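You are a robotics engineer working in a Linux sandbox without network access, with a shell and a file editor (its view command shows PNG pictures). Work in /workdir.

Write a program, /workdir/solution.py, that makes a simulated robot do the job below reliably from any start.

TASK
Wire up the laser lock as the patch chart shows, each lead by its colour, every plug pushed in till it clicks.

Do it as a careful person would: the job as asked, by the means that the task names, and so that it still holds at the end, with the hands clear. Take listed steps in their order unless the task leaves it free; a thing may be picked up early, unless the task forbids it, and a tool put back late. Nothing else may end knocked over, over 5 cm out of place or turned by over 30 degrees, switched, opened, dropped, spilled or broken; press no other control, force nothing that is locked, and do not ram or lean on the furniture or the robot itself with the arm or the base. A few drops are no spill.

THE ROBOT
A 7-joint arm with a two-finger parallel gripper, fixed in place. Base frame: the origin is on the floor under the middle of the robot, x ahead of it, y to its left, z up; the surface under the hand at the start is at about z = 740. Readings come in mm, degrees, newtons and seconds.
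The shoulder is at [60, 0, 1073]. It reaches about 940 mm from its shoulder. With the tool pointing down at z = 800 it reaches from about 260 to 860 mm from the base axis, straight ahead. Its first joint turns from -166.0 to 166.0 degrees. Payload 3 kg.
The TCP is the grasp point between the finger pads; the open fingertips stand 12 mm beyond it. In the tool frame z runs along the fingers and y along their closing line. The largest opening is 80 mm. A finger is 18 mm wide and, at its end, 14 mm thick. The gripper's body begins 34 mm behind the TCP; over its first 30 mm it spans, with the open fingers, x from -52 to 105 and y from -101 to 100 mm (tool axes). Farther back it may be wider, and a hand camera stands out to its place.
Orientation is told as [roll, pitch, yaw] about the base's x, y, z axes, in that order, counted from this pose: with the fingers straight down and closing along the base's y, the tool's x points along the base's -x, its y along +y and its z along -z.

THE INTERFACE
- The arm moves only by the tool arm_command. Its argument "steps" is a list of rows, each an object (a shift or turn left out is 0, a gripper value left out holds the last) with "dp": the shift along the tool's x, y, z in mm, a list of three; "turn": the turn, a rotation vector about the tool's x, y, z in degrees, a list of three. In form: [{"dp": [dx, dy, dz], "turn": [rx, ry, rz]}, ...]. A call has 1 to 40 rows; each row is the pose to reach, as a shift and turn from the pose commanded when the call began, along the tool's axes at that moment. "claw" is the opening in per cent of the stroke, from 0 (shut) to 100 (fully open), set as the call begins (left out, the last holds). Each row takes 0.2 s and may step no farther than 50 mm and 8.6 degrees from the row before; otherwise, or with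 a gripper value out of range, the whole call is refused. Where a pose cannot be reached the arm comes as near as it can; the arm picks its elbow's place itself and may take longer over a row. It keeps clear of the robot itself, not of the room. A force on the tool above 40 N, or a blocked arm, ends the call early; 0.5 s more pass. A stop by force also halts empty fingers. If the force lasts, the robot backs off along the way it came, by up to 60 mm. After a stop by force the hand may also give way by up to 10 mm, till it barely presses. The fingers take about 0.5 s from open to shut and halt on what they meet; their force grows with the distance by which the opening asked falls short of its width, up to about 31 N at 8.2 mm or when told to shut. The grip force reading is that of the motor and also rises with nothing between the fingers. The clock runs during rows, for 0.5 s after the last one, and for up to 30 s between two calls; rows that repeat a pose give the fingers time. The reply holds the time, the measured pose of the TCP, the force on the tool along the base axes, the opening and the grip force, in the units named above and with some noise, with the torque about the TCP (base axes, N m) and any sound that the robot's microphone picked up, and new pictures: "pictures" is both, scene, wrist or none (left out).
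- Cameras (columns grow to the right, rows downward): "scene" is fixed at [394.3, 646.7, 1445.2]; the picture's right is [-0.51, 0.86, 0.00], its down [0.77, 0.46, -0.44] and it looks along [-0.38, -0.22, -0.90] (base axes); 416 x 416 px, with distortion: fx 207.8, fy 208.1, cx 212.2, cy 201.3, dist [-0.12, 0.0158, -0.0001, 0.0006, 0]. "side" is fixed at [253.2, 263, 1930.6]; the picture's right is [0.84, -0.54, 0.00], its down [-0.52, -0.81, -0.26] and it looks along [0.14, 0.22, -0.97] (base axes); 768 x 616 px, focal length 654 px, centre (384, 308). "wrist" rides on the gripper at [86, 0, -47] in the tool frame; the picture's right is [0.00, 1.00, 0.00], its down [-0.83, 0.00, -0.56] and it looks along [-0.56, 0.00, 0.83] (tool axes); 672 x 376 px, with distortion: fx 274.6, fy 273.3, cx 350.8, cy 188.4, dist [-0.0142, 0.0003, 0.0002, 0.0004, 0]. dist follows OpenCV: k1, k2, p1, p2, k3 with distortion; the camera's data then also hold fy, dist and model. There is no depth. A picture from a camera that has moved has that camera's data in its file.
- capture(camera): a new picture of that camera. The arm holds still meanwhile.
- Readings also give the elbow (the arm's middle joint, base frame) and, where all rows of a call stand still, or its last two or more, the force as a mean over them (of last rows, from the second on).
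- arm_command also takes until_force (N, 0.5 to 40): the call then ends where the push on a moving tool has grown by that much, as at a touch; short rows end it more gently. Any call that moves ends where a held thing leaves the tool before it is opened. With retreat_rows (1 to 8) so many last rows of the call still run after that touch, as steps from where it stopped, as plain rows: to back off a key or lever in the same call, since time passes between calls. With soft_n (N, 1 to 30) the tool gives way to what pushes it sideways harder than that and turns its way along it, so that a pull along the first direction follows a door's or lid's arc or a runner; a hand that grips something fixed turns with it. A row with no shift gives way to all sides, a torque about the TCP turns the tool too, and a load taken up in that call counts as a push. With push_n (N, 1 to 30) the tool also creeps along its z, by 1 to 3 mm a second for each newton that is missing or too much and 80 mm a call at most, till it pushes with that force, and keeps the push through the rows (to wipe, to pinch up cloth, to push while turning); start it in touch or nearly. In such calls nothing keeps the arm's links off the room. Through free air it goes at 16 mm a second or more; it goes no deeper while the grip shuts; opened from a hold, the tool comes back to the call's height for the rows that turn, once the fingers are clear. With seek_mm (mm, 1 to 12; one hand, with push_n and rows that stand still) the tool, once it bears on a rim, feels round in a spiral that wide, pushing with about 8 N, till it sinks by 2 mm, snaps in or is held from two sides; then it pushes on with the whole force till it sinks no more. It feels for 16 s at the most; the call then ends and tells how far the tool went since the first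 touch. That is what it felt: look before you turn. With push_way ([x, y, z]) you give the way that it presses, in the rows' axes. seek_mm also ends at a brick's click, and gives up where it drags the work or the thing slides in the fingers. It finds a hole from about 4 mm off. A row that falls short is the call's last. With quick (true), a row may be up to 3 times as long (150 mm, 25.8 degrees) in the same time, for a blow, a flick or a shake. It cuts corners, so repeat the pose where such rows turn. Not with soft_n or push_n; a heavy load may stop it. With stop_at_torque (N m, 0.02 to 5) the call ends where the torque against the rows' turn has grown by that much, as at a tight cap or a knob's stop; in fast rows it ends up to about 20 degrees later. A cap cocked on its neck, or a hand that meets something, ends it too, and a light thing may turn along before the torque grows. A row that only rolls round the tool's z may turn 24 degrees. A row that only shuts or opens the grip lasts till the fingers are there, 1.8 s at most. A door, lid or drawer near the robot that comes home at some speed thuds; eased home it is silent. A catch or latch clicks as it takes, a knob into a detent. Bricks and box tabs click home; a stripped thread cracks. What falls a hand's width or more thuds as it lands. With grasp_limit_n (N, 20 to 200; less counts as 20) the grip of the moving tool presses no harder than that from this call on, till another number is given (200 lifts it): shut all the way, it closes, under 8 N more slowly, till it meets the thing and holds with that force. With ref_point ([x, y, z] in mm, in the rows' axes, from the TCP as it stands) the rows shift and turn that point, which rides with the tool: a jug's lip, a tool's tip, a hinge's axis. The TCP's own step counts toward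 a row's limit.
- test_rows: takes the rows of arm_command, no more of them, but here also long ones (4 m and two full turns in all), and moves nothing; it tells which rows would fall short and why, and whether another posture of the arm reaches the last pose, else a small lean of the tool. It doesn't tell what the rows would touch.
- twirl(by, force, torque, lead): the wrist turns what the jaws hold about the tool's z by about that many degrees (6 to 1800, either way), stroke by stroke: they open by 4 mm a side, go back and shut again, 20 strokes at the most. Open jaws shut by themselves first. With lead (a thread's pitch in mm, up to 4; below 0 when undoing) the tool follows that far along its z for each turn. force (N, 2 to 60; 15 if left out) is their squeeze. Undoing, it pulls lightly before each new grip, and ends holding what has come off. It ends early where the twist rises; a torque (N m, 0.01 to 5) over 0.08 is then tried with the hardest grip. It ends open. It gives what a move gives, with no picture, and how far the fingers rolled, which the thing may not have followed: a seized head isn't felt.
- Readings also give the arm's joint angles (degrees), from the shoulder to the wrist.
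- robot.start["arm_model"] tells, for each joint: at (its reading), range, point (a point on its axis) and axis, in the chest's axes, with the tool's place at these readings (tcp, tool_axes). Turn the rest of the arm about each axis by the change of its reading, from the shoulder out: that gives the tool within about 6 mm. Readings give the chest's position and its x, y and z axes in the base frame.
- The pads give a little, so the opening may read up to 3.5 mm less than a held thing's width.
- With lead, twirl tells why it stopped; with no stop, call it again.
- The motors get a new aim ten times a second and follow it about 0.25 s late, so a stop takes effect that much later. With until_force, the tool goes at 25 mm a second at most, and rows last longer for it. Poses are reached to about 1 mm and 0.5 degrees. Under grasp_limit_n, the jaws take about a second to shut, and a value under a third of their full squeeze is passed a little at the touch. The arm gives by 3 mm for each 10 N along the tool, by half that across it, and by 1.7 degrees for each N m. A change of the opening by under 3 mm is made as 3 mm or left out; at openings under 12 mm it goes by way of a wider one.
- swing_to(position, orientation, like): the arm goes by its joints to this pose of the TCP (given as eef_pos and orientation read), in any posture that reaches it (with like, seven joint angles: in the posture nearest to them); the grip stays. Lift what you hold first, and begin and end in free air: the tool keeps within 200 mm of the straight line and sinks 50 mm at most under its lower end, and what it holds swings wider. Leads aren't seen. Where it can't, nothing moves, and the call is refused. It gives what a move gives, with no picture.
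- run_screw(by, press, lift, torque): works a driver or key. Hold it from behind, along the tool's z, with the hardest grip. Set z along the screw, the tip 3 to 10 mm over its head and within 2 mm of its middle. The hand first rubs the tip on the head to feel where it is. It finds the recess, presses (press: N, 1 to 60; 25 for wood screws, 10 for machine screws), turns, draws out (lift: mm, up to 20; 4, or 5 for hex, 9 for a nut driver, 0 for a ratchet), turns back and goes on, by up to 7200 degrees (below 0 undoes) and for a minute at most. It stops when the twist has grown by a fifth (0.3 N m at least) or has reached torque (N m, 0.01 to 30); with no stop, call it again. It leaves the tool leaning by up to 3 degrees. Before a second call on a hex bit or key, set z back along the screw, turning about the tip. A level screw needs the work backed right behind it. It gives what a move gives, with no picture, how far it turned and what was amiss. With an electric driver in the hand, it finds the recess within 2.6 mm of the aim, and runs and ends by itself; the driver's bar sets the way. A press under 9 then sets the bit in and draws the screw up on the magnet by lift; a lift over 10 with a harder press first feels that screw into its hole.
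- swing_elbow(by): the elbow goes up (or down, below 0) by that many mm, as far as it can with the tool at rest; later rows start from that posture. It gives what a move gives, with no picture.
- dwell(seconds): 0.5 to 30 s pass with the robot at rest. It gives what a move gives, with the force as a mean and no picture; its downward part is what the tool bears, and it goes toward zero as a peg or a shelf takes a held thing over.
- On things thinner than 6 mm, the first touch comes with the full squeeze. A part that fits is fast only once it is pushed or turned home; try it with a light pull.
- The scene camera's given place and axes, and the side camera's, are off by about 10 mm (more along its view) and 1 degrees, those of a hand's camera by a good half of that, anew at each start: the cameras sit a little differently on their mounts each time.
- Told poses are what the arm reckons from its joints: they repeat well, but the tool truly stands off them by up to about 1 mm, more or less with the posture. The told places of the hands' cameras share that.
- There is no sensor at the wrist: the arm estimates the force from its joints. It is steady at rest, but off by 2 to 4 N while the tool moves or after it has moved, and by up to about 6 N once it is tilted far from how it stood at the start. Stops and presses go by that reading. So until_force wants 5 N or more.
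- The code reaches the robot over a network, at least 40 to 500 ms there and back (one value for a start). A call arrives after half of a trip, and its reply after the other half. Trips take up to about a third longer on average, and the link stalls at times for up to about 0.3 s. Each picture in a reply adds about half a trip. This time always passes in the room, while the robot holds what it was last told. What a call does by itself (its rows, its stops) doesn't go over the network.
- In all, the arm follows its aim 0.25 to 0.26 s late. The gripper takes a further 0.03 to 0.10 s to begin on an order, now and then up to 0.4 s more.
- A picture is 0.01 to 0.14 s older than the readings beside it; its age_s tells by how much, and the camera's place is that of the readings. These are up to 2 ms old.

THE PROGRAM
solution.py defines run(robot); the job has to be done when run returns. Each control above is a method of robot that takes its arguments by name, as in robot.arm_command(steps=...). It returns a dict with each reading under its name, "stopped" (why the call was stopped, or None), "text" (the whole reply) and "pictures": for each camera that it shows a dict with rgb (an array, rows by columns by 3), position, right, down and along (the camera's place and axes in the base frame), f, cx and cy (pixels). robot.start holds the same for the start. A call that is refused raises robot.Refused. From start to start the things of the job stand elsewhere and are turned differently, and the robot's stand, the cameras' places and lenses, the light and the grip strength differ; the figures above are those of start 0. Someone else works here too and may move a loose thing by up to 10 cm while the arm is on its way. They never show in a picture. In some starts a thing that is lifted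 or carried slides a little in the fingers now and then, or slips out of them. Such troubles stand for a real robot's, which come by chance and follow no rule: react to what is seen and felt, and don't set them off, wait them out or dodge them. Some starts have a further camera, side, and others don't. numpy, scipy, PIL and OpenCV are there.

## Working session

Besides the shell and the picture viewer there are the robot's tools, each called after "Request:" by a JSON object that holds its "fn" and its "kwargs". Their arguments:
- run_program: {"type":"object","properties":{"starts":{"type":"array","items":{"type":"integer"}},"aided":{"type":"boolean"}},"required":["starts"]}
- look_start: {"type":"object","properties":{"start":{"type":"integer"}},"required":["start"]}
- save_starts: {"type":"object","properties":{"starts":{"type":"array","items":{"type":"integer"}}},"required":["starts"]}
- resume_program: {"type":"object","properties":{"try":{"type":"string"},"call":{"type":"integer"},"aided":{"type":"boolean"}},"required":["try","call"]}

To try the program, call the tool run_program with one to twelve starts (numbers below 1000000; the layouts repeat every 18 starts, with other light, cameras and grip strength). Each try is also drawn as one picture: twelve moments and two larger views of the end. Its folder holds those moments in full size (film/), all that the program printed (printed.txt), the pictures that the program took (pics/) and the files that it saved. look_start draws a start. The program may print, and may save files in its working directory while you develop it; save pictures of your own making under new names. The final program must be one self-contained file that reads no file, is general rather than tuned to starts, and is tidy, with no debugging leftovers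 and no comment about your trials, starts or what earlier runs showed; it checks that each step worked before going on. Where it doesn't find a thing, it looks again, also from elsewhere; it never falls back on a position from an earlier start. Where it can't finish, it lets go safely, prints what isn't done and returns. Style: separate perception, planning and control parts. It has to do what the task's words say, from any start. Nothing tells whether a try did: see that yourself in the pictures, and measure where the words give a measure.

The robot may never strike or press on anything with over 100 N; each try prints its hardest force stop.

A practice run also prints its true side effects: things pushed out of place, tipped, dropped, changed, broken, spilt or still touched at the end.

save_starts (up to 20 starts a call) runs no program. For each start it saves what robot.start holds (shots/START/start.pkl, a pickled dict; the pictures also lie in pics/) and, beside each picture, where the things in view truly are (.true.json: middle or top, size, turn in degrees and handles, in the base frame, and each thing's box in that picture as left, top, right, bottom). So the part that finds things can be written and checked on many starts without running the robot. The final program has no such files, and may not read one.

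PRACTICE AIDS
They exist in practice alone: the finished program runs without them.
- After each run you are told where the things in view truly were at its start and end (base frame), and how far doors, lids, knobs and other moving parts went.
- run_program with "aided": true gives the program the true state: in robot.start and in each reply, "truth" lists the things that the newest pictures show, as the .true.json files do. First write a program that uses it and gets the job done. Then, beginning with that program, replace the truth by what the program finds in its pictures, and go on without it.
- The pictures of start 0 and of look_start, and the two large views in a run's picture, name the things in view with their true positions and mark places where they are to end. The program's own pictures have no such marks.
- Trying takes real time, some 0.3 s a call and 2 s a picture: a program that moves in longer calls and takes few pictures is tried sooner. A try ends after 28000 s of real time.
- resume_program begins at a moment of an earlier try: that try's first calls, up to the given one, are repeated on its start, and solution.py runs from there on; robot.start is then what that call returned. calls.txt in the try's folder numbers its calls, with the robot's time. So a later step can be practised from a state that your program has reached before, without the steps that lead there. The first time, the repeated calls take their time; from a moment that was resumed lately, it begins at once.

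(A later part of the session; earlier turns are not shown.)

```bash
cd /workdir && cat src/50_arm.py && sed -n 1,330p src/60_job.py
```

```text
# ======================================================================================
# Control: the arm
# ======================================================================================

class Trouble(Exception):
    """A step did not work out; the caller looks again and tries something else."""


class Arm:
    """Moves the hand through poses given in a frame."""

    SAFE_H = 250

    def __init__(self, robot):
        self.robot, self.reply, self.opening = robot, robot.start, 80.0
        self.frame = self.kinematics = self.pose = None
        self.pops = 0                           # how often a plug was heard coming out of a socket
        self.use_frame(Frame())

    def use_frame(self, frame):
        self.frame, self.kinematics = frame, Kinematics(self.robot.start, frame)
        self.pose = self._measured(90)
        self.pose[3] = self.kinematics.wrist_yaw(self.pose[3], self.pose)

    def _measured(self, yaw):
        axes = Rotation.from_euler("xyz", self.reply["orientation"], degrees=True).as_matrix() @ FINGERS_DOWN
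        return hand_pose(self.frame.local(self.reply["eef_pos"]), self.frame.axes.T @ axes, yaw)

    @property
    def joints(self):
        return np.array(self.reply["joint angles"], float)

    @property
    def width(self):
        return self.reply["width"]

    @property
    def force(self):
        return np.array(self.reply["contact_force"]) @ self.frame.axes

    @property
    def holding(self):
        """Whether the fingers are shut on something as thick as a plug."""
        return self.opening == 0 and 9 < self.width < 13.6

    def heard(self, sound):
        return sound in str(self.reply.get("heard"))

    def picture(self):
        """A picture from the hand camera, once the hand has come to rest."""
        self.move(self.pose, pictures="wrist")
        return self.reply["pictures"]["wrist"]

    def _settle(self, reply, goal, slack=5.0):
        """Note where a call has left the hand; tell whether that is its goal."""
        self.reply = reply
        self.pose = self._measured((goal[3] + self.pose[3]) / 2 if reply["stopped"] else goal[3])
        self.pops += str(reply.get("heard")).count("pop")
        miss = self.pose - goal
        return not reply["stopped"] and np.linalg.norm(miss[:3]) < slack and np.abs(miss[3:]).max() < 0.6 * slack

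    def _rows(self, poses):
        axes = hand_axes(self.pose)
        turns = Rotation.from_matrix(axes.T @ hand_axes(poses)).as_rotvec(degrees=True)
        for before, turn in zip(turns, turns[1:]):
            if np.linalg.norm(turn - before) > 180:         # go on past half a turn, not back the other way
                turn *= 1 - 360 / np.linalg.norm(turn)
        return [{"dp": shift.tolist(), "turn": turn.tolist()} for shift, turn in zip((poses[:, :3] - self.pose[:3]) @ axes, turns)]

    def shortfall(self, *corners):
        """The first pose along this path that the arm would fall short of, or None; nothing moves."""
        poses = np.vstack([spread(leg, 200, 50) for leg in zip([self.pose, *corners], corners)])[:40]
        short = re.search(r"short: row (\d+)", self.robot.test_rows(steps=self._rows(poses))["text"])
        return short and poses[int(short[1]) - 1]

    def move(self, *corners, step=40.0, turn=7.0, ramp=1, rest=0, opening=None, slack=5.0, **options):
        """Go through these poses and rest for some rows; tell whether the hand arrived."""
        poses = spread([self.pose, *corners], step, turn, ramp)
        poses = np.vstack([poses] + [poses[-1]] * rest)
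        if opening is not None:
            self.opening, options["claw"] = opening, opening / 0.8
        while len(poses):
            count = min(40, np.argmax(np.r_[np.abs(poses[:, 3] - self.pose[3]) > 165, True]))
            part, poses = poses[:count], poses[count:]
            try:
                reply = self.robot.arm_command(steps=self._rows(part), **options)
            except self.robot.Refused as refusal:
                raise Trouble(f"a move was refused: {refusal}") from None
            if not self._settle(reply, part[-1], slack):
                return False
        return True

    def grip(self, opening):
        self.move(self.pose, rest=2, opening=opening)

    def swing(self, pose, posture):
        axes = self.frame.axes @ hand_axes(pose) @ FINGERS_DOWN
        try:
            reply = self.robot.swing_to(position=self.frame.base(pose[:3]).tolist(), like=posture.tolist(),
                                        orientation=Rotation.from_matrix(axes).as_euler("xyz", degrees=True).tolist())
        except self.robot.Refused:
            return False
        return self._settle(reply, pose)

    def change_posture(self, posture):
        """Take another posture in short swings, which keep the hand in its place."""
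        pose, swings = self.pose, int(np.abs(posture - self.joints).max() / 18) + 1
        return all(self.swing(pose, like) for like in np.linspace(self.joints, posture, swings + 1)[1:])

    def _swing_is_clear(self, posture):
        tcp, axes, _, _ = self.kinematics.forward(np.linspace(self.joints, posture, 24))
        return room_to_boxes(tcp, axes, self.opening) > 25 and room_to_table(tcp, axes, self.opening) > 65

    def travel(self, pose, posture=None):
        """Bring the empty hand to a pose in free air, over the top where the direct swing isn't clear."""
        if posture is None:
            posture, ease = self.kinematics.best_posture([pose, pose], self.joints)
            if ease < 2:
                raise Trouble("a pose is out of reach")
        if self._swing_is_clear(posture) and self.swing(pose, posture):
            return
        above = at_height(pose, max(pose[2], self.SAFE_H))
        posture = self.kinematics.follow(posture[None], spread([pose, above]))[0][0]
        self.move(at_height(self.pose, max(self.pose[2], self.SAFE_H)))
        if not (self._swing_is_clear(posture) and self.swing(above, posture)):
            middle = np.array([*(self.kinematics.shoulder[:2] + [0, 400]), 350, 90, 0, 0])
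            if not (self.swing(middle, self.kinematics.best_posture([middle, middle])[0]) and self.swing(above, posture)):
                raise Trouble("the arm found no way to a pose")
        if pose[2] < above[2] and not self.move(pose):
            raise Trouble("the arm fell short of a pose")


# ======================================================================================
# Control: the job
# ======================================================================================

class Job:
    """Looks, plans and acts, one plug at a time, till every socket is filled."""

    ROUNDS = 70
    # Aims for a plug that may have shifted in the fingers: aside, higher, its dip, and how far past home.
    PUSHES = ((0, 0, 1, 7), (0, 1.2, 3, 10), (0, 1.2, 7, 10), (0, 4.5, 0, 10), (0, 1.5, 12, 10), (0, -2.2, 0, 12),
              (2.5, 1, 3, 12), (-2.5, 1, 3, 12))

    def __init__(self, robot):
        self.robot, self.arm = robot, Arm(robot)
        self.calibration = self.planner = None
        self.overviews = []                     # the table views of the last survey
        self.far_plugs = {}                     # where the loose plug of a half-plugged lead should lie
        self.unsure = set()                     # filled sockets whose plugs may have been tugged

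    # ---- finding the boxes

    def find_bench(self):
        """Find the boxes roughly from afar, then measure the sockets with the hand camera."""
        table_z = self.robot.start["chest position"][2] - SHOULDER_H
        fixed = [name for name in self.robot.start["pictures"] if name != "wrist"]
        pictures = [self.robot.start["pictures"][name] for name in fixed]
        for azimuth, margin in ((None, 0.1), (45, 0.08), (0, 0.06), (90, 0.04), (-45, 0.02), (135, 0), (-90, 0)):
            if azimuth is not None:
                self.arm.use_frame(Frame())
                pose = np.array([*(self.arm.kinematics.shoulder + 430 * heading(azimuth) + 150 * UP), azimuth, -5, 0])
                self.arm.swing(pose, self.arm.kinematics.best_posture([pose, pose])[0])
                pictures = [self.arm.picture()] + [self.robot.capture(camera=name)["pictures"][name] for name in fixed]
            guesses = guess_benches([View(picture, Frame()) for picture in pictures], table_z)
            sure = guesses and guesses[0][0] > max([0.3] + [score + margin for score, _ in guesses[1:]])
            if sure and self.calibrate(guesses[0][1]):
                self.planner = Planner(self.arm.kinematics, self.calibration.sockets)
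                return
        raise Trouble("the sockets were not found")

    def pictures_from(self, poses):
        """Pictures from those of these poses that the arm can take."""
        for pose in poses:
            try:
                self.arm.travel(np.array(pose, float))
            except Trouble:
                continue
            yield self.arm.picture()

    def calibrate(self, frame):
        self.arm.use_frame(frame)
        pictures = list(self.pictures_from([u, -130, 180, 90, 0, 0] for u in (170, 500)))
        self.calibration = match_socket_row(pictures, frame)
        if self.calibration is None:
            return False
        self.calibration.add(pictures)
        self.arm.use_frame(self.calibration.frame)
        for picture in self.pictures_from(socket_view_poses()):
            self.calibration.add([picture])
        sound = self.calibration.finish()
        self.arm.use_frame(self.calibration.frame)
        return sound

    # ---- looking at the leads

    def table_view(self, picture):
        return TableView(self.calibration.view(picture), self.arm.pose, self.arm.width,
                         self.calibration.sockets[sorted(self.planner.filled)])

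    def loose_colours(self):
        return [colour for colour in COLOURS if len(self.planner.filled_of(colour)) < 2]

    def survey(self, places, height=290, keep=False):
        """Look down on the table at these places along it and note the plugs and cords, anew or besides those known."""
        arm, planner = self.arm, self.planner
        if arm.opening < 70:
            arm.move(arm.pose, opening=80)
        places = sorted(places, reverse=bool(arm.pose[0] > 340))
        poses = [overhead_pose(arm.kinematics, np.array([*place, 0.0]), height) for place in places]
        views = [self.table_view(picture) for picture in self.pictures_from(pose for pose in poses if pose is not None)]
        found = [plug for view in views for colour in self.loose_colours() for plug in find_plugs(view, colour)]
        self.overviews = views + (self.overviews if keep else [])
        planner.plugs = distinct(found + (planner.plugs if keep else []))
        planner.cords = {colour: KDTree(np.vstack([view.cord(colour) for view in self.overviews] + [np.zeros((0, 2))]))
                         for colour in COLOURS}

    def survey_table(self, again):
        """Look over the whole table, from other places when looking again, and once more if a plug is missing."""
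        for look in (again, again + 1):
            places = (-20, 340, 700) if not look else np.array([-90, 170, 440, 720]) + (look * 37) % 90
            self.survey([(u, -105) for u in places], 290 - 20 * (look % 3), keep=look > again)
            if len(self.planner.plugs) >= len(SOCKETS) - len(self.planner.filled):
                break

    def find_again(self, plug):
        """From over a plug, find it and its neighbours anew; gives that view and the plug."""
        view = self.table_view(self.arm.picture())
        found = [other for colour in self.loose_colours() for other in find_plugs(view, colour)]
        alike = [other for other in found if other.colour == plug.colour and np.linalg.norm(other.at - plug.at) < 25
                 and abs(near_angle(other.yaw - plug.yaw, 0)) < 35]
        plug = max(alike + [refit_plug(view, plug)], key=lambda sighting: sighting.quality)
        if plug.quality < 0.42:
            raise Trouble(f"the {plug.colour} plug is not where it was")
        near = distinct([plug._replace(quality=1.0)] + found)
        self.planner.plugs = near + [old for old in self.planner.plugs if all(
            new.colour != old.colour or np.linalg.norm(new.at - old.at) > 25 for new in near)]
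        return view, plug

    # ---- handling plugs

    def grasp_for(self, plug, carry):
        grasp = self.planner.grasp(plug, backward=carry.socket is None)
        if grasp is None:
            raise Trouble(f"no room for the hand at the {plug.colour} plug")
        grasp[3] = near_angle(grasp[3], self.arm.pose[3])
        return grasp

    def reaches(self, start, *path):
        """Ask the arm whether it gets to a start and along a path from there, and remember where it doesn't."""
        short = self.arm.shortfall(start, *path)
        if short is not None:
            print("  barred", short.round())  # DEV
            self.planner.barred.append((start, short))
        return short is None

    def pick(self, carry):
        """Take a plug from the table; gives how much lower than usual it sits in the fingers."""
        arm = self.arm
        self.planner.note_setback("grasp", carry.plug)
        arm.travel(hover_poses(carry.grasp)[0], carry.posture)
        high, plug = self.find_again(carry.plug)
        grasp = self.grasp_for(plug, carry)
        if not self.reaches(grasp, *carry.path[:None if carry.second_posture is None else ARCH]):
            self.planner.setbacks.pop()
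            raise Trouble(f"the arm would not get through with the {plug.colour} plug")
        arm.move(at_height(grasp, 130), opening=GRIP_OPENING)
        if not arm.move(hover_poses(grasp)[1], rest=1, pictures="wrist"):
            raise Trouble("the hand met something on its way down")
        low = self.table_view(arm.reply["pictures"]["wrist"])
        unmoved = np.linalg.norm(plug.at - carry.plug.at) < 7
        over = sorted(self.overviews, key=lambda view: np.linalg.norm(view.view.eye - plug.at))[:int(unmoved)]
        plug = measure_plug([high, low] + over, plug)
        print("  measured", plug.colour, plug.at.round(1), round(plug.yaw), round(plug.pitch, 1), round(plug.quality, 2), unmoved)  # DEV
        if plug.quality < 0.15:
            raise Trouble(f"the {plug.colour} plug has moved or is covered")
        if plug.at[2] < PLUG_R + 1.2 and abs(plug.pitch) < 4:
            plug = plug._replace(at=np.r_[plug.at[:2], PLUG_R], pitch=0.0)
        grasp = self.grasp_for(plug, carry)
        arm.move(shifted(grasp, 16 * UP), rest=1)
        arm.move(grasp, step=3, until_force=10)
        if arm.pose[2] > grasp[2] + 1.5 or np.linalg.norm(arm.pose[:2] - grasp[:2]) > 3:
            raise Trouble(f"the fingers did not get down to the {plug.colour} plug")
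        arm.grip(0)
        print("  gripped", arm.width, grasp[2].round(1), (arm.pose - grasp).round(1), arm.force.round(1))  # DEV
        if not arm.holding or arm.width < 10.6:
            raise Trouble(f"the fingers did not close on the {plug.colour} plug alone")
        self.planner.setbacks.pop()
        return arm.pose[2] - grip_pose(plug.at, plug.yaw, plug.pitch)[2]

    def carry_along(self, *corners, slack=30.0, **options):
        arrived = self.arm.move(*corners, slack=slack, **options)
        if not self.arm.holding:
            raise Trouble("the plug slipped out of the fingers")
        if not arrived:
            raise Trouble("the arm did not get through with the plug")

    def push_in(self, socket, rise):
        """Push the held plug into a socket till it clicks, trying round about if it has shifted in the fingers."""
        arm = self.arm
        for aside, higher, dip, beyond in self.PUSHES:
            before, near, home = (shifted(self.planner.at_socket(socket, short, 1.3 * rise + higher, dip), [aside, 0, 0])
                                  for short in (16, 12, -beyond))
            self.carry_along(before, rest=1, slack=4)
            arm.move(near, home, step=2, until_force=24)
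            print("  push", socket, (aside, higher, dip), round(rise, 1), arm.reply.get("heard"), (arm.pose - self.planner.at_socket(socket, 0, rise))[:3].round(1), arm.force.round(1), arm.width)  # DEV
            if arm.heard("snap"):
                return
            self.carry_along(shifted(before, [0, -5, 0]), step=8)
        raise Trouble(f"the plug did not click into {list(SOCKETS)[socket]}")

    def put_down(self, carry):
        """Lay a plug that is still in the hand back on the table, so that it can be taken anew."""
        arm = self.arm
        if arm.pose[2] < 100 and arm.pose[1] > -70:
            arm.move(shifted(arm.pose, [0, -20, 0]), shifted(arm.pose, [0, -50, 70]), step=15)
        if carry.far_plug is None:
            here = np.argmin([np.linalg.norm(pose[:3] - arm.pose[:3]) for pose in carry.path])
            arm.move(*carry.path[here::-1], step=25, slack=30)
        else:
            ways = islice(self.planner.lay_downs(carry.plug, arm.pose), 6)
            path = next((way.path for way in ways if arm.shortfall(*way.path) is None), carry.path[1::-1])
            arm.move(*path[:3], step=25, ramp=6, rest=6, slack=30)
            arm.move(*path[2:] or path, step=18, slack=30)
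        arm.move(at_height(arm.pose, 19), step=4, until_force=8)

    def let_go(self):
        """Open the fingers a little and take the hand straight up."""
        arm = self.arm
        arm.grip(max(GRIP_OPENING + 2, arm.width + 6) if arm.width < 70 else 80)
        back = np.array([0, -12 if arm.pose[1] > -60 else 0, 0])
        if arm.pose[2] < 150:
            arm.move(shifted(arm.pose, 22 * UP + back / 2), at_height(shifted(arm.pose, back), 150))

    def deliver(self, carry, rise):
        """Carry the held plug along its path and push it home, or set it down if it has no socket."""
        arm, colour = self.arm, carry.plug.colour
        try:
            if carry.second_posture is not None:
                self.carry_along(*carry.path[:ARCH], step=25, ramp=2)
                arm.change_posture(carry.second_posture)
                print("  reposture", arm.joints.round(), carry.second_posture.round())  # DEV
                self.carry_along(*carry.path[ARCH - 1:], step=25, ramp=2)
            elif carry.far_plug is None:
                self.carry_along(*carry.path, step=25, ramp=2)
            else:
                self.carry_along(*carry.path[:2], step=22, ramp=6)
                self.carry_along(carry.path[2], step=30, ramp=6, rest=6)
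                self.carry_along(*carry.path[3:], step=18, ramp=2)
            if carry.socket is None:
                arm.move(shifted(arm.pose, -15 * UP), step=4, until_force=8)
            else:
                self.push_in(carry.socket, rise)
                self.planner.filled.add(carry.socket)
                self.far_plugs[colour] = carry.far_plug
                print(f"{colour} plug clicked into {list(SOCKETS)[carry.socket]}")
                print("  at", arm.reply["time_s"])  # DEV
        except Trouble:
            if arm.holding:
                self.put_down(carry)
            raise
        self.let_go()

    def take_seated(self, socket, posture=None):
        """Shut the fingers on the plug in a socket; tell whether there is one."""
        arm, home = self.arm, self.planner.at_socket(socket, 0, -0.6)
        over = shifted(home, [0, -6, 30])
        if posture is not None or abs(arm.pose[0] - home[0]) > 100 or abs(arm.pose[3] - 90) > 10:
            arm.travel(hover_poses(home)[0], posture)
        arm.move(at_height(over, 120), over, opening=GRIP_OPENING)
        if not arm.move(home, step=4, until_force=10):
            raise Trouble(f"the fingers came down on something at {list(SOCKETS)[socket]}")
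        arm.grip(0)
        if not arm.holding:
            self.planner.filled.discard(socket)
        return arm.holding

    def press_home(self, socket):
        """Make sure by feel that a socket holds its plug, all the way in."""
        if self.take_seated(socket):
            self.arm.move(self.planner.at_socket(socket, -8, -0.6), step=2, until_force=20)
        print("  pressed", socket, self.arm.width, self.arm.reply.get("heard"), (self.arm.pose - self.planner.at_socket(socket))[:3].round(1))  # DEV
        self.unsure.discard(socket)
        self.let_go()

    def pull_out(self, socket, carry):
        """Draw the plug out of a socket and take it along a carry."""
        arm, colour = self.arm, colour_of(socket)
        if carry is None:
            raise Trouble(f"no other way to lay the {colour} lead")
        if not self.take_seated(socket, carry.posture):
            raise Trouble(f"the {colour} plug was not in its socket")
        self.unsure.add(socket)
        if not self.reaches(carry.grasp, *carry.path):
            raise Trouble(f"the arm would not get through with the {colour} plug")
        pops = arm.pops
        arm.move(carry.grasp, step=2)
        arm.pops = pops + (not arm.holding)     # without the plug in hand, the socket has to be looked at
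        print("  pulled", socket, carry.socket, arm.reply.get("heard"), arm.width, arm.reply["stopped"])  # DEV
        if arm.holding:
            self.planner.filled.discard(socket)
            self.unsure.discard(socket)
        self.deliver(carry, 0.0)

    def lay_anew(self, colour):
        """Pull a half-plugged lead out again and lay it so that its loose plug lands somewhere better."""
        socket, = self.planner.filled_of(colour)
        if self.far_plugs.get(colour) is not None:
            self.planner.note_setback("landing", self.far_plugs[colour])
        self.pull_out(socket, self.planner.relay(socket, aside=False))

    def take_out(self, colour):
        """Take a finished lead out again and lay it aside."""
        print(f"the {colour} lead comes out again, as it shuts another one in")
        first, second = PAIRS[colour]
        self.pull_out(first, self.planner.unplugging(first))
        self.pull_out(second, self.planner.relay(second, aside=True))

    def rake(self, rake):
        """Draw a plug away from the panel with a fingertip."""
        arm, planner, plug = self.arm, self.planner, rake.plug
        planner.note_setback("rake", plug)
        arm.travel(hover_poses(rake.start)[0], rake.posture)
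        if not rake.on_cord:
            plug = self.find_again(plug)[1]
            rake = planner.rake(plug)
        if rake is None:
            raise Trouble(f"no room for a finger behind the {plug.colour} plug")
        if not self.reaches(rake.start, *rake.stroke):
            raise Trouble(f"the arm would not get behind the {plug.colour} plug")
        arm.move(at_height(rake.start, 130), opening=rake.opening)
        arm.move(shifted(rake.start, 16 * UP), step=25, rest=1)
        arm.move(rake.start, step=3, until_force=8)
        print("  rake", plug.colour, rake.on_cord, plug.at.round(), round(plug.yaw), rake.opening, rake.start.round(), rake.stroke[1][:2].round(), (arm.pose - rake.start)[:3].round(1))  # DEV
        stuck = max(0.0, arm.pose[2] - rake.start[2])
        arm.move(*[shifted(pose, stuck * UP) for pose in rake.stroke], step=5, turn=2, until_force=12)
        arm.move(shifted(arm.pose, [0, 6, 0]), shifted(arm.pose, [0, 14, 25]), at_height(arm.pose, 150))

    # ---- the whole

    def finish_lead(self, colour):
        """Put the second plug of a lead in."""
        far = self.far_plugs.get(colour)
        for again in range(0 if far is None else -1, 2):
            if again < 0:
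                self.survey([(far.at[0], -150)])
            else:
                self.survey_table(again)
            loose = [plug for plug in self.planner.plugs if plug.colour == colour]
            if loose:
                break
        print("  far plug", None if far is None else far.at[:2].round(), [(p.at[:2].round(), round(p.yaw), round(p.quality, 2)) for p in loose])  # DEV
        carry = self.planner.second_carry(loose[0]) if loose else None
        if carry is None:
            self.lay_anew(colour)
        else:
            self.deliver(carry, self.pick(carry))

    def start_lead(self, again):
        """Put the first plug of a loose lead in, or make room for that."""
        planner = self.planner
        self.survey_table(again)
```

```bash
cd /workdir && sed -n 330,420p src/60_job.py && cat src/20_plugs.py
```

```text
        self.survey_table(again)
        move = planner.next_move()
        note("plan", (planner.plugs, move, set(planner.filled)))  # DEV
        if isinstance(move, Rake):
            self.rake(move)
        elif move is not None:
            if move.socket is None:
                planner.note_setback("turn", move.plug)
            self.deliver(move, self.pick(move))
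        else:
            planner.forget_setbacks()
            covers = planner.in_the_way() if again > 1 else []
            if not covers:
                raise Trouble("no plug can be taken")
            for colour in covers:
                self.take_out(colour)

    def inspect(self):
        """Look along the panels, and feel at every socket that ought to be filled but shows its hole."""
        if self.arm.opening < 70:
            self.arm.move(self.arm.pose, opening=80)
        places = sorted((60, 240, 440, 620), reverse=bool(self.arm.pose[0] > 340))
        pictures = self.pictures_from([u, -110, 170, 90, 0, 0] for u in places)
        holes = set().union(*map(self.calibration.open_sockets, pictures))
        print("  holes", sorted(holes), "missed", sorted(set(range(16)) - holes - self.planner.filled))  # DEV
        for socket in sorted(holes & self.planner.filled):
            self.press_home(socket)

    def step(self, again):
        """Do the next thing that is needed; tell whether all is done."""
        filled = self.planner.filled
        half = [colour for colour in COLOURS if len(self.planner.filled_of(colour)) == 1]
        if self.arm.pops:
            print("a plug was heard coming out")
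            self.arm.pops, self.unsure = 0, set(filled)
            self.inspect()
        elif half:
            self.finish_lead(half[again % len(half)])
        elif len(filled) < len(SOCKETS):
            self.start_lead(again)
        elif self.unsure:
            for socket in sorted(self.unsure):
                self.press_home(socket)
        else:
            self.inspect()
            return len(filled) == len(SOCKETS)
        return False

    def wire(self):
        """Work on till all is done or nothing helps any more; tell which."""
        failures = 0
        for _ in range(self.ROUNDS):
            try:
                if self.step(failures):
                    return True
                failures = 0
            except Trouble as trouble:
                print(f"trying again: {trouble}")
                print("  at", self.arm.reply["time_s"])  # DEV
                failures += 1
                self.let_go()
                if failures > 7:
                    break
        return False


def run(robot):
    job = Job(robot)
    try:
        job.find_bench()
        note("cal", (job.calibration.frame.origin, job.calibration.frame.yaw, job.calibration.mount, job.calibration.sockets))  # DEV
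        if job.wire():
            print("all eight leads are in, and every plug has clicked")
            return
    except Trouble as trouble:
        print(f"stopped: {trouble}")
    filled = job.planner.filled if job.planner else set()
    print("not plugged in:", ", ".join(name for socket, name in enumerate(SOCKETS) if socket not in filled) or "none")
    print("not checked:", ", ".join(list(SOCKETS)[socket] for socket in sorted(job.unsure & filled)) or "none")
# ======================================================================================
# Perception: plugs and cords
# ======================================================================================

Plug = namedtuple("Plug", "colour at yaw pitch quality")

TABLE = np.array([[-260, -290], [940, 70]], float)      # the part of the table that is searched
# Colours against the table: hue and strength of (red - green, yellow - blue) in logarithms, and the hue's leeway.
HUES = {"red": (22, 1.1, 20), "orange": (61, 1.1, 14), "yellow": (89, 1.05, 14),
        "green": (182, 0.8, 30), "blue": (242, 1.2, 24), "purple": (303, 0.85, 26)}


def ramp(values, low, high):
    return np.clip((values - low) / (high - low), 0, 1)


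def colour_maps(contrast):
    """How much each pixel is of each lead's colour, and last of anything but table, from its log contrast."""
    red, green, blue = cv2.split(contrast)
    strength, hue = cv2.cartToPolar(red - green, (red + green) / 2 - blue, angleInDegrees=True)
    maps = {name: ramp(strength, 0.25 * full, 0.65 * full) * ramp(np.abs(near_angle(hue - own, 0)), leeway + 4, leeway - 4)
            for name, (own, full, leeway) in HUES.items()}
    maps["white"] = (ramp(1.6 * blue - 0.3 * (red + green), 0.14, 0.38) * ramp(np.minimum(red, green), -0.3, -0.08)
                     * ramp(strength, 0.6, 0.45))
    maps["black"] = ramp(red + green + blue, -1.2, -2.5) * ramp(strength, 0.7, 0.5)
    return np.stack([maps[name] for name in COLOURS] + [ramp(np.linalg.norm(contrast, axis=2), 0.2, 0.55)])


def plug_probes():
    """Points on and round a plug that tell whether it is there.

    Each is: along the axis, across it, toward the camera, which way that last part counts
    (0 toward the camera, -1 and 1 so that it lies outermost to the rear or front), weight of
    the lead's colour, weight of anything but table.
    """
    probes = []
    for along, across, radius, side, own, other in (
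            ((-14.5, -11, -8, -5, -1.5), (0, 2.8, 5.4), PLUG_R, 0, 1.0, 0),     # body
            ((-14.5,), (3, 5.2), PLUG_R, -1, 1.0, 0),
            ((-14, -10, -6, -2), (7.7, 9.3), 0, 0, -0.8, 0),                    # beside it
            ((-17.5, -19.5), (5, 6.2), PLUG_R, -1, -0.8, 0),                    # behind it
            ((-18, -21, -24, -27), (0, 1.3), 0, 0, 0.6, 0),                     # boot
            ((-23, -27), (4.6,), PLUG_R, -1, -0.4, 0),
            ((1.5, 4), (0, 2.5, 4.6), 6, 0, -0.8, 0),                           # sleeve
            ((2.5, 6.5, 10.5), (0, 4.2), SLEEVE[2], 1, 0, 0.5),
            ((3, 6.5, 10), (7.5,), 0, 0, 0, -0.3),
            ((14, 17, 20.5), (0, 1.2), 0, 0, 0, 0.4),                           # pin
            ((15, 18, 21), (4.6,), SLEEVE[2], 1, 0, -0.35),
            ((25, 28), (0, 1.5), 3, 1, -0.3, -0.3)):
        probes += [[s, y, np.sqrt(max(radius ** 2 - y ** 2, 0)), side, own, other]
                   for s in along for y in {*across, *(-y for y in across)}]
    return np.array(probes)


PROBES = plug_probes()


def plug_balls(at, yaw, pitch=0.0):
    """A plug as a row of balls: middle and radius."""
    along, radius = np.array([[-21, -12, -8, -4, 3, 8, 14, 20], [3.2, 6.8, 6.5, 6.5, 5.8, 5.8, 2.5, 2.5]])
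    return np.c_[at + along[:, None] * heading(yaw, pitch), radius]


def seated_plug(socket):
    return socket - [0, SEATED, 0]


class TableView:
    """A hand camera's picture of the table, as maps of the leads' colours."""

    CELL = 2.0

    def __init__(self, view, hand, opening, filled_sockets):
        self.view = view
        columns, rows = ((TABLE[1] - TABLE[0]) / self.CELL).astype(int)
        self.floor = grid([*TABLE[0], 3], [self.CELL, 0, 0], [0, self.CELL, 0], columns, rows)
        hidden = self._hidden_pixels(hand, opening, filled_sockets)
        self.seen = view.shows(self.floor, 1) & (view.sample(self.floor, hidden) == 0) & ~self._behind_boxes()

        top = np.log(blur(view.sample(self.floor).astype(np.float32), 0.7) + 4)
        self.seen &= self._table_top(top)
        self.ground = self._bare_table(top)

        height, width = hidden.shape
        coarse = grid([1.5, 1.5], [4, 0], [0, 4], width // 4, height // 4)
        cells = (view.at_level(coarse, 3)[:, :2] - TABLE[0]) / self.CELL
        cells = cv2.resize(cells.reshape(coarse.shape).astype(np.float32), (width, height))
        ground = cv2.remap(self.ground, cells, None, cv2.INTER_LINEAR)
        self.usable = (cv2.remap(self.seen.astype(np.uint8), cells, None, cv2.INTER_NEAREST) > 0) & (hidden == 0)
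        self.maps = colour_maps(np.log(blur(view.rgb.astype(np.float32), 0.6) + 4) - ground) * self.usable

    def _hidden_pixels(self, hand, opening, filled_sockets):
        """The fingers and the plugs that are already in."""
        hidden = np.zeros(self.view.rgb.shape[:2], np.uint8)
        corners = np.array(np.meshgrid(*[[0, 1]] * 3)).reshape(3, -1).T
        solids = [hand[:3] + (low - 1 + corners * (high - low + 2)) @ hand_axes(hand).T
                  for low, high in hand_parts(opening)[6:]]
        solids += [socket + [-8, -34, -8] + corners * [16, 34, 16] for socket in filled_sockets]
        for solid in solids:
            pixels = self.view.project(solid)
            pixels = pixels[(pixels != -100).any(axis=1)]
            if len(pixels) > 2:
                cv2.fillConvexPoly(hidden, cv2.convexHull(pixels.astype(np.int32)), 255)
        return hidden

    def _behind_boxes(self):
        bounds = (BOXES[:, None, None] - self.view.eye) / (self.floor - self.view.eye + 1e-9)
        enters, leaves = bounds.min(axis=0).max(axis=-1), bounds.max(axis=0).min(axis=-1)
        return (enters < leaves) & (enters < 1) & (leaves > 0)

    def _table_top(self, top):
        """The cells within the outline of all that has the table's tint."""
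        middle = self.seen & (np.abs(self.floor[..., 1] + 130) < 125)
        outline = np.zeros(self.seen.shape, np.uint8)
        if middle.any():
            contrast = top - np.median(top[middle], axis=0)
            light = contrast.mean(axis=2)
            alike = self.seen & (light > -1.1) & (np.linalg.norm(contrast - light[..., None], axis=2) < 0.2)
            alike = cv2.morphologyEx(alike.astype(np.uint8), cv2.MORPH_OPEN, np.ones((7, 7)))
            _, labels = cv2.connectedComponents(alike)
            inner = np.isin(labels, labels[middle & (labels > 0)])
            if inner.any():
                cv2.fillConvexPoly(outline, cv2.convexHull(cv2.findNonZero(inner.astype(np.uint8))), 1)
        inside = (np.abs(self.floor[..., 0] - 340) < 570) & (self.floor[..., 1] > -250)
        return (cv2.erode(outline, np.ones((5, 5))) > 0) | inside

    def _bare_table(self, top):
        """The table as it would look without the leads: local medians of its brightness and of its tint."""
        code = np.array([[80, 0, 0], [-80, 45, -80], [0, 0, 80]], np.float32)
        offset = np.array([128, 0, 128], np.float32)
        coded = np.clip(top @ code + offset + 0.5, 0, 255).astype(np.uint8)
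        # Unseen cells are made half lowest and half highest, which leaves a median as it is.
        coded[~self.seen] = (np.indices(self.seen.shape).sum(axis=0) % 2 * 255)[~self.seen, None]
        return (cv2.medianBlur(coded, 27) - offset) @ np.linalg.inv(code)

    def top_map(self, colour):
        """One colour's map on the grid of the table."""
        return self.view.sample(self.floor, self.maps[COLOURS.index(colour)]) * self.seen

    def candidates(self, colour):
        """Places, not seen too much aslant, where a colour is thicker than a cord."""
        thick = blur(self.top_map(colour), 4 / self.CELL)
        peaks = (thick == cv2.dilate(thick, np.ones((9, 9)))) & (thick > 0.45)
        peaks &= np.linalg.norm(self.floor[..., :2] - self.view.eye[:2], axis=2) < 1.75 * self.view.eye[2]
        spots = self.floor[peaks][np.argsort(-thick[peaks])[:6]]
        return self.view.at_level(self.view.project(spots), PLUG_R) if len(spots) else spots

    def cord(self, colour):
        """Points of the table that a lead covers, without the specks that the plugs' metal mirrors."""
        _, labels, stats, _ = cv2.connectedComponentsWithStats((self.top_map(colour) > 0.5).astype(np.uint8))
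        long = np.hypot(stats[:, cv2.CC_STAT_WIDTH], stats[:, cv2.CC_STAT_HEIGHT]) > 42 / self.CELL
        return self.floor[long[labels] & (labels > 0)][:, :2]

    def match(self, colour, poses):
        return plug_match(self.view, self.maps, colour, poses)


def plug_match(view, maps, colour, poses):
    """How well (at best about 1) plugs at these [u, v, h, yaw, pitch] agree with a view's colour maps."""
    axis = heading(poses[:, 3], poses[:, 4]).T
    to_eye = view.eye - poses[:, :3]
    ahead = (to_eye * axis).sum(axis=1, keepdims=True)
    facing = to_eye - ahead * axis
    facing /= np.linalg.norm(facing, axis=1, keepdims=True)
    along, across, out, side, own, other = PROBES.T
    out = out * np.where(side == 0, 1, -side * np.sign(ahead))
    points = (poses[:, None, :3] + along[:, None] * axis[:, None] + out[..., None] * facing[:, None]
              + across[:, None] * np.cross(axis, facing)[:, None])
    if colour in ("white", "black"):            # the metal mirrors both
        own = np.where((along > 0) & (along < 12), 0.3 * own, own)
    score = view.sample(points, maps[COLOURS.index(colour)]) @ own + view.sample(points, maps[-1]) @ other
    return score / (np.maximum(own, 0).sum() + np.maximum(other, 0).sum())


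def climb(score, start, steps, rounds=7):
    """Climb a score, which takes rows of values, on ever finer grids; a step of 0 holds a value."""
    moves = np.unique(np.array(np.meshgrid(*[(-step, 0, step) for step in steps])).reshape(len(steps), -1).T, axis=0)
    best, scale = np.array(start, float), 1.0
    for _ in range(rounds):
        scores = score(best + scale * moves)
        best, scale = best + scale * moves[scores.argmax()], scale * 0.68
    return best, scores.max()


def find_plugs(table_view, colour):
    """The plugs of one colour that lie in a view."""
    plugs = []
    for spot in table_view.candidates(colour):
        starts = np.array([[*(spot + ahead * heading(yaw)), yaw, 0] for yaw in range(0, 360, 15) for ahead in (4, 8, 12)])
        scores = table_view.match(colour, starts)
        first = starts[scores.argmax()]
        second = starts[np.where(np.abs(near_angle(starts[:, 3] - first[3], 0)) > 80, scores, -1).argmax()]
        pose, quality = max((climb(lambda poses: table_view.match(colour, poses), start, (2, 2, 0, 7, 0))
                             for start in (first, second)), key=lambda fit: fit[1])
        ends = pose[:3] + np.outer([-24, 20], heading(pose[3]))
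        if quality > 0.5 and table_view.view.shows(ends).all():
            plugs.append(Plug(colour, pose[:3], pose[3], 0.0, quality))
    return plugs


def refit_plug(table_view, plug):
    """A known plug, fitted to another view."""
    pose, quality = climb(lambda poses: table_view.match(plug.colour, poses), [*plug.at, plug.yaw, 0], (2, 2, 0, 5, 0))
    return Plug(plug.colour, pose[:3], pose[3], 0.0, quality)


def distinct(plugs):
    """The best of several sightings of each plug, and at most two plugs of a colour."""
    kept = []
    for plug in sorted(plugs, key=lambda plug: -plug.quality):
        apart = all(np.linalg.norm(plug.at - other.at) > (28 if other.colour == plug.colour else 12) for other in kept)
        if apart and sum(other.colour == plug.colour for other in kept) < 2:
            kept.append(plug)
    return kept


def measure_plug(table_views, plug):
    """A plug's place, height and pitch from close views at different angles."""
    def score(poses):
        lying = ((poses[:, 2] - PLUG_R) / 3) ** 2 + (poses[:, 4] / 6) ** 2
        return np.mean([view.match(plug.colour, poses) for view in table_views], axis=0) - 0.02 * np.log1p(lying)

    rays = (plug.at - table_views[0].view.eye) / (plug.at - table_views[0].view.eye)[2]
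    pose, _ = max((climb(score, [*(plug.at + rays * rise), plug.yaw, 0], (1, 1, 0.8, 3, 3), 9) for rise in (0, 3.5, 8)),
                  key=lambda fit: fit[1])
    quality = min(view.match(plug.colour, pose[None])[0] for view in table_views)
    return Plug(plug.colour, pose[:3], pose[3], pose[4], quality)
```

```bash
cd /workdir && cat src/30_kin.py; cat build.sh devtail.py; cat t46.py t47.py; cat exp_lay.py
```

```text
# ======================================================================================
# Planning: reach and clearance
# ======================================================================================

class Kinematics:
    """The arm's model in a frame, for many postures at once."""

    MAST = np.array([-160.0, 165.0, 0.0])       # the post on the robot's stand, in the base frame
    BERTHS = np.array([[110] * 6, [115] * 6, np.linspace(132, 88, 6), [88] * 6])    # from it, along each link

    def __init__(self, start, frame):
        model, chest = start["arm_model"], np.array(start["chest position"])
        self.zero, self.limits = np.array(model["at"]), np.array(model["range"]).T
        self.points = frame.local(np.array(model["point"]) + chest)
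        self.axes = np.array(model["axis"]) @ frame.axes
        self.axes /= np.linalg.norm(self.axes, axis=1, keepdims=True)
        self.crosses = np.cross(np.eye(3), self.axes[:, None])
        self.tcp = frame.local(np.array(model["tcp"]) + chest)
        self.tool = frame.axes.T @ orthonormal(np.array(model["tool_axes"]).T)
        self.shoulder, self.mast, self.yaw = self.points[0], frame.local(self.MAST), frame.yaw

    def forward(self, q):
        """TCP, tool axes, joint points and joint axes for rows of joint angles."""
        angles = np.radians(q - self.zero)[..., None, None]
        turns = np.eye(3) + np.sin(angles) * self.crosses + (1 - np.cos(angles)) * (self.crosses @ self.crosses)
        turn, shift = np.tile(np.eye(3), (len(q), 1, 1)), np.zeros((len(q), 3))
        points, axes = np.zeros((2, len(q), 7, 3))
        for i in range(7):
            points[:, i], axes[:, i] = turn @ self.points[i] + shift, turn @ self.axes[i]
            turn = turn @ turns[:, i]
            shift = points[:, i] - turn @ self.points[i]
        return turn @ self.tcp + shift, turn @ self.tool, points, axes

    def _step(self, q, position, tool, freedom=np.ones(7)):
        """One least-motion step toward a pose, and how far off (about mm) the arm was before it."""
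        tcp, axes_now, points, axes = self.forward(q)
        error = np.c_[(position - tcp) / 1000, Rotation.from_matrix(tool @ axes_now.transpose(0, 2, 1)).as_rotvec()]
        jacobian = np.concatenate([np.cross(axes, tcp[:, None] - points) / 1000, axes], axis=2)
        freedom, move = np.tile(freedom, (len(q), 1)), np.zeros(q.shape)
        for _ in range(2):                      # the other joints make up for one that reaches its stop
            weighted, rest = jacobian * freedom[..., None], error - (np.radians(move)[..., None] * jacobian).sum(axis=1)
            pull = np.linalg.solve(jacobian.transpose(0, 2, 1) @ weighted + 2e-5 * np.eye(6), rest[..., None])
            move += np.degrees(weighted @ pull)[..., 0]
            move /= np.maximum(1, np.abs(move).max(axis=1, keepdims=True) / 25)
            reached = np.clip(q + move, self.limits[0] + 3, self.limits[1] - 3)
            stopped = reached != q + move
            if not stopped.any():
                break
            freedom, move = freedom * ~stopped, (reached - q) * stopped
        return reached, np.linalg.norm(error * [1000, 1000, 1000, 200, 200, 200], axis=1)

    def azimuth(self, point):
        return near_angle(bearing(point[:2] - self.shoulder[:2]), 90)

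    def wrist_yaw(self, yaw, point):
        """This heading at this point, wound the way the last joint can take it."""
        return near_angle(yaw, self.azimuth(point) + 45)

    def postures(self, pose):
        """Postures for a pose, with the elbow swung to different sides."""
        q = np.array([[0, lift, swing, 135, 0, 40, 0] for lift, swings in ((25, range(-90, 91, 15)), (-25, range(60, 136, 25)))
                      for swing in swings], float)
        tcp, axes, _, _ = self.forward(q)
        bearings = np.array([bearing(vector) for vector in (tcp - self.shoulder) @ Frame(yaw=-self.yaw).axes])
        headings = np.array([bearing(-vector) for vector in axes[:, :, 0] @ Frame(yaw=-self.yaw).axes])
        q[:, 0] = self.azimuth(pose) + self.yaw - bearings
        q[:, 6] = self.azimuth(pose) - pose[3] + near_angle(headings - bearings, 0)
        tool = hand_axes(pose)
        for _ in range(14):
            q, _ = self._step(q, pose[:3], tool, np.array([1, 1, 0.02, 1, 0.5, 1, 1]))
        return q

    def follow(self, q, poses):
        """Follow poses from each of some postures: the postures at the end, and how easy each run is.

        Ease is the least room in degrees to a joint's end stop; racing joints, missed poses
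        and coming close to the mast count against it.
        """
        ease = np.full(len(q), 30.0)
        for pose, tool in zip(poses, hand_axes(poses)):
            before = q
            for _ in range(9):
                q, miss = self._step(q, pose[:3], tool)
                if not ((miss > 0.5) & (ease > 0)).any():
                    break
            racing = np.abs(q - before).max(axis=1) * (1 if pose[2] < 75 else 0.5)
            room = np.minimum(q - self.limits[0], self.limits[1] - q).min(axis=1)
            points = self.forward(q)[2][:, [0, 2, 3, 4, 6], :2]
            links = points[:, :-1, None] + np.diff(points, axis=1)[:, :, None] * np.linspace(0, 1, 6)[:, None]
            to_mast = (np.linalg.norm(links - self.mast[:2], axis=-1) - self.BERTHS).min(axis=(1, 2))
            ease = np.min([ease, room + 5, 45 - racing, 40 - 20 * miss, to_mast / 2 + 5], axis=0)
        return q, ease

    def best_posture(self, corners, present=None):
        """The posture to start a path in, and its ease."""
        q = self.postures(corners[0])
        _, ease = self.follow(q, np.vstack([corners[0], spread(corners, 50, 10)]))
        cost = np.abs(q[:, 2]) / 15 + np.abs(q[:, 4]) / 15 - np.minimum(ease, 22)
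        if present is not None:
            cost += np.abs(q - present).max(axis=1) / 40
        return q[cost.argmin()], ease[cost.argmin()]


def hand_parts(opening):
    """The hand as boxes in the tool's axes."""
    gap = opening / 2
    parts = [[[-22, -101, -60], [22, 101, -35]], [[-32, -104, -105], [32, 104, -50]],   # body
             [[-51, -18, -80], [-20, 18, -45]],                                         # block ahead
             [[20, -23, -90], [96, 23, -40]], [[60, -23, -90], [105, 23, -50]],         # camera behind
             [[-50, -50, -230], [50, 50, -105]]]                                        # wrist
    for thick, z0, z1 in ((14, 2, 12), (17, -8, 2), (26, -35, -8)):                     # fingers
        parts += [[[-9, gap, z0], [9, gap + thick, z1]], [[-9, -gap - thick, z0], [9, -gap, z1]]]
    return np.array(parts, float)


@lru_cache
def hand_outline(opening):
    """Points along the edges of the hand's parts, in the tool's axes."""
    line = np.linspace(0, 1, 9)
    edges = np.vstack([np.insert(np.tile([a, b], (9, 1)).astype(float), axis, line, axis=1)
                       for axis in range(3) for a in (0, 1) for b in (0, 1)])
    return np.vstack([low + edges * (high - low) for low, high in hand_parts(opening)])


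def room_to_boxes(positions, axes, opening):
    """Least distance from the hand at these places to the boxes and to the chart leaning behind them."""
    points = positions[:, None] + hand_outline(opening) @ axes.transpose(0, 2, 1)
    to_chart = np.maximum(points[..., 2] - 450, 0.45 * points[..., 2] - 0.9 * (points[..., 1] - 125))
    to_chart = np.maximum(to_chart, np.abs(points[..., 0] - 348) - 480)
    return min(box_distance(points, BOXES).min(), to_chart.min())


def room_to_table(positions, axes, opening):
    return (positions[:, None, 2] + axes[:, 2] @ hand_outline(opening).T).min()


def room_to_balls(pose, opening, balls):
    """Least distance from the hand to balls, given as rows of middle and radius."""
    if not len(balls):
        return np.inf
    local = (balls[:, :3] - pose[:3]) @ hand_axes(pose)
    return min((box_distance(local, part) - balls[:, 3]).min() for part in hand_parts(opening))


def camera_pose(eye, target, right):
    """The hand pose that aims its camera from the eye at the target, the picture's right near `right`."""
    along = (target - eye) / np.linalg.norm(target - eye)
    right = right - along * (right @ along)
    right /= np.linalg.norm(right)
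    in_tool = orthonormal(np.array([[0, 1, 0], [-0.83, 0, -0.56], [-0.56, 0, 0.83]]).T)
    axes = np.array([right, np.cross(along, right), along]).T @ in_tool.T
    return hand_pose(eye - axes @ [86, 0, -47], axes)


def overhead_pose(kinematics, target, height):
    """A reachable pose that looks at a point of the table as steeply as may be, or None."""
    homeward = -heading(kinematics.azimuth(target))
    for back in (0, 50, 100, 150, 200, 260, 320):
        for right in (heading(180), np.cross(homeward, UP)):
            pose = camera_pose(target + height * UP + back * homeward - [0, 25, 0], target, right)
            if kinematics.best_posture([pose, pose])[1] > 8 and room_to_boxes(pose[None, :3], hand_axes([pose]), 80) > 25:
                return pose
    return None


def socket_view_poses():
    """Poses that show the sockets from many sides, as the fit of the camera's mount needs."""
    for u in (70, 250, 450, 630):
        for yaw, tilt, roll, reach in ((122, 12, -16, 115), (90, 21, 0, 80), (58, 26, 16, 115)):
            position = [u, 0, 0] - reach * heading(yaw) + (85 + abs(roll)) * UP
            yield np.array([*position, yaw, tilt, roll])


#!/bin/bash
cd /workdir; cat src/*.py > core.py
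if [ "$1" = final ]; then grep -v '# DEV$' core.py > solution.py; else cat core.py devtail.py > solution.py; fi
python3 -c "import solution"


# ---- development wrapper
import pickle as _pk, time as _tm, traceback as _tb
_LOG=[]
def _put(x):
    with open('log.pkl','ab') as f: _pk.dump(x,f)
def _plain(x):
    if isinstance(x,tuple) and hasattr(x,'_fields'): return {'_':type(x).__name__,**{k:_plain(v) for k,v in x._asdict().items()}}
    if isinstance(x,(list,tuple)): return [_plain(v) for v in x]
    return x
def note(tag,val=None): _put(('note',tag,_plain(val)))
def _slim(r):
    r=dict(r); r['pictures']={c:{**p,'rgb':cv2.imencode('.png',p['rgb'],[cv2.IMWRITE_PNG_COMPRESSION,1])[1]} for c,p in (r.get('pictures') or {}).items()}; return r
class _Spy:
    def __init__(s,r): s._r=r; s.start=r.start; s.Refused=r.Refused; s.n=0; _put(('start',_slim(r.start)))
    def __getattr__(s,name):
        def f(**kw):
            s.n+=1
            try: r=getattr(s._r,name)(**kw)
            except s.Refused as e:
                _put(('refused',s.n,name,kw,str(e))); raise
            _put(('call',s.n,name,kw,_slim(r)))
            if r.get('time_s',0)>CAP: raise SystemError('cap')
            return r
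        return f
_run=run
def run(robot):
    global print
    _p=print; t=_tm.time(); last=[]
    def print(*a,**k):
        s=' '.join(str(x) for x in a); _put(('print',s)); last.append(s)
    try: _run(_Spy(robot))
    except SystemError: print('time cap')
    except Exception: print(_tb.format_exc()[-500:])
    for s in last[-TAIL:]: _p(s)
    _p('wall',round(_tm.time()-t),'cpu',round(_tm.process_time()))
TAIL=1; CAP=1400
# every push: held plug before and after (truth)
from data import *
import sys,glob
np.set_printoptions(suppress=True,linewidth=220,precision=1)
def held(r,F):
    p=F.local(r['eef_pos']); A=F.axes.T@Rotation.from_euler('xyz',r['orientation'],degrees=True).as_matrix()@FINGERS_DOWN; hp=hand_pose(p,A)
    T=[t for t in r.get('truth',[]) if t['name'].endswith('plug')]
    t=min(T,key=lambda t:np.linalg.norm(F.local(t['centre'])-p),default=None)
    if t is None or np.linalg.norm(F.local(t['centre'])-p)>25: return None
    G=hand_axes(hp-[0,0,0,0,21,0])@FINGERS_DOWN
    return dict(hp=hp,c=F.local(t['centre']),rel=(F.local(t['centre'])-p)@G,pitch=t.get('tilt',90)-90,name=t['name'].split()[0],w=r['width'],r=r)
def allpushes(*pats):
  for d in [d for pat in pats for d in sorted(glob.glob(f'runs/{pat}*'))]:
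    L=load(d[5:]); c=[e[2] for e in L if e[0]=='note' and e[1]=='cal']
    if not c: continue
    o,y,m,S=c[0]; F=Frame(o,y); prev=None; k=0; grip=None
    for e in L:
        if e[0]!='call' or 'eef_pos' not in e[4]: continue
        if e[3].get('claw')==0: k=0; grip=held(e[4],F)
        if e[3].get('until_force')==24:
            a,b=held(prev[4],F),held(e[4],F)
            if a and b: yield dict(run=d[-3:],n=e[1],k=k,a=a,b=b,grip=grip,s=S[np.abs(S[:,0]-a['c'][0]).argmin()],snap='snap' in str(e[4].get('heard')),f=np.array(e[4]['contact_force'])@F.axes,F=F,m=m)
            k+=1
        prev=e
if __name__=='__main__':
    R=list(allpushes(*sys.argv[1:]))
    ok=[r for r in R if r['snap'] and r['k']==0]
    for key,f in (('h before',lambda r:r['a']['c'][2]-r['s'][2]),('u before',lambda r:r['a']['c'][0]-r['s'][0]),('pitch before',lambda r:r['a']['pitch']),('h after',lambda r:r['b']['c'][2]-r['s'][2]),('v after',lambda r:r['b']['c'][1]-r['s'][1]),('pitch after',lambda r:r['b']['pitch']),('relz',lambda r:r['a']['rel'][2]),('relx',lambda r:r['a']['rel'][0]),('force',lambda r:r['f'][1])):
        print(key,len(ok),np.percentile([f(r) for r in ok],[0,5,25,50,75,95,100]))
    for r in R:
        if not (r['snap'] and r['k']==0) and r['k']<4:
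            a,b=r['a'],r['b']; print(r['run'],r['n'],a['name'][:3],r['k'],'OK' if r['snap'] else '--','grip',r['grip'] and r['grip']['rel'][[0,2]],'rel',a['rel'][[0,2]],'uh',(a['c']-r['s'])[[0,2]],a['pitch'],'->',b['c']-r['s'],b['pitch'],'relx',b['rel'][0].round(1),'F',r['f'][1].round(),a['w'])
from t46 import *
from mont import mont
import pickle
R=pickle.load(open('pushes016.pkl','rb'))
def patch(r,cell=0.125,half=16):
    a=r['a']; v=View(pic(a['r']),r['F'],r['m']); hp=a['hp']; G=hand_axes(hp-[0,0,0,0,21,0])@FINGERS_DOWN
    c=hp[:3]+G@[-5.5,0,-10.4]; n=int(2*half/cell)
    return v.sample(grid(c+G@[0,half,half],G@[0,-cell,0],G@[0,0,-cell],n,n))
if __name__=='__main__':
  sel=[r for r in R if not r['snap']][::3][:10]+R[25:200:12]
  ims=[];lab=[]
  for r in sel[:24]:
    ims.append(gam(patch(r))); lab.append(f"{r['run']} z{r['a']['rel'][2]:.1f} x{r['a']['rel'][0]:.1f} p{r['a']['pitch']}")
  mont(ims,6,labels=lab)

def run(robot):
    job = Job(robot); job.find_bench(); c=job.calibration
    note("cal", (c.frame.origin, c.frame.yaw, c.mount, c.sockets))
    P, arm = job.planner, job.arm
    job.survey_table(0)
    carry=None
    for col in ('red','blue','yellow','white'):
        for plug,grasp in P._takeable(col):
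            carry=carry or P.first_carry(plug,grasp)
    job.pick(carry); col=carry.plug.colour
    robot.capture(camera='scene')
    rng=np.random.default_rng(int(abs(c.frame.origin[0])*10))
    start=carry.grasp
    for k in range(28):
        V=k%4
        for _ in range(30):
            socket=int(rng.integers(4,14)); side=int(rng.choice([-1,1])); lane=165
            landing=P.sockets[socket]*[1,0,0]+[side*np.sqrt(350**2-lane**2),-lane,0]
            if not 0<landing[0]<800: continue
            entry=P.entry_path(socket); lay=P._laying(landing,entry[0],near_angle(bearing(entry[0][:2]-landing[:2]),90))
            lift=P._lifting(start,-100 if k==0 else -rng.uniform(40,120))
            if k: lift[1][0]+=rng.uniform(-100,100)
            if arm.shortfall(*lift,*lay,entry[0]) is None: break
        arm.move(*lift,step=22,ramp=6,slack=30)
        arm.move(lay[0],step=30,ramp=6,rest=6 if V==0 else 1,slack=30)
        if V==0: arm.move(*lay[1:],entry[0],step=18,ramp=2,slack=30)
        else:
            low=at_height(lay[1],(337,332,326)[V-1])
            arm.move(low,step=15,ramp=2,rest=5,slack=30)
            arm.move(at_height(lay[2],334),*lay[3:],entry[0],step=18,ramp=2,slack=30)
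        T=[c.frame.local(t['centre']) for t in arm.reply['truth'] if t['name']==col+' plug']
        if len(T)==2:
            e=max(T,key=lambda p:np.linalg.norm(p-arm.pose[:3])); line=entry[0][:3]-landing; line[2]=0; line/=np.linalg.norm(line); sd=np.array([-line[1],line[0],0]); sd*=np.sign(sd[1])
            print('LAY',V,side,round((e-landing)@line),round((e-landing)@sd),round(e[2]),arm.width)
        else: print('no truth')
        start=arm.pose
        if not arm.holding: break
```

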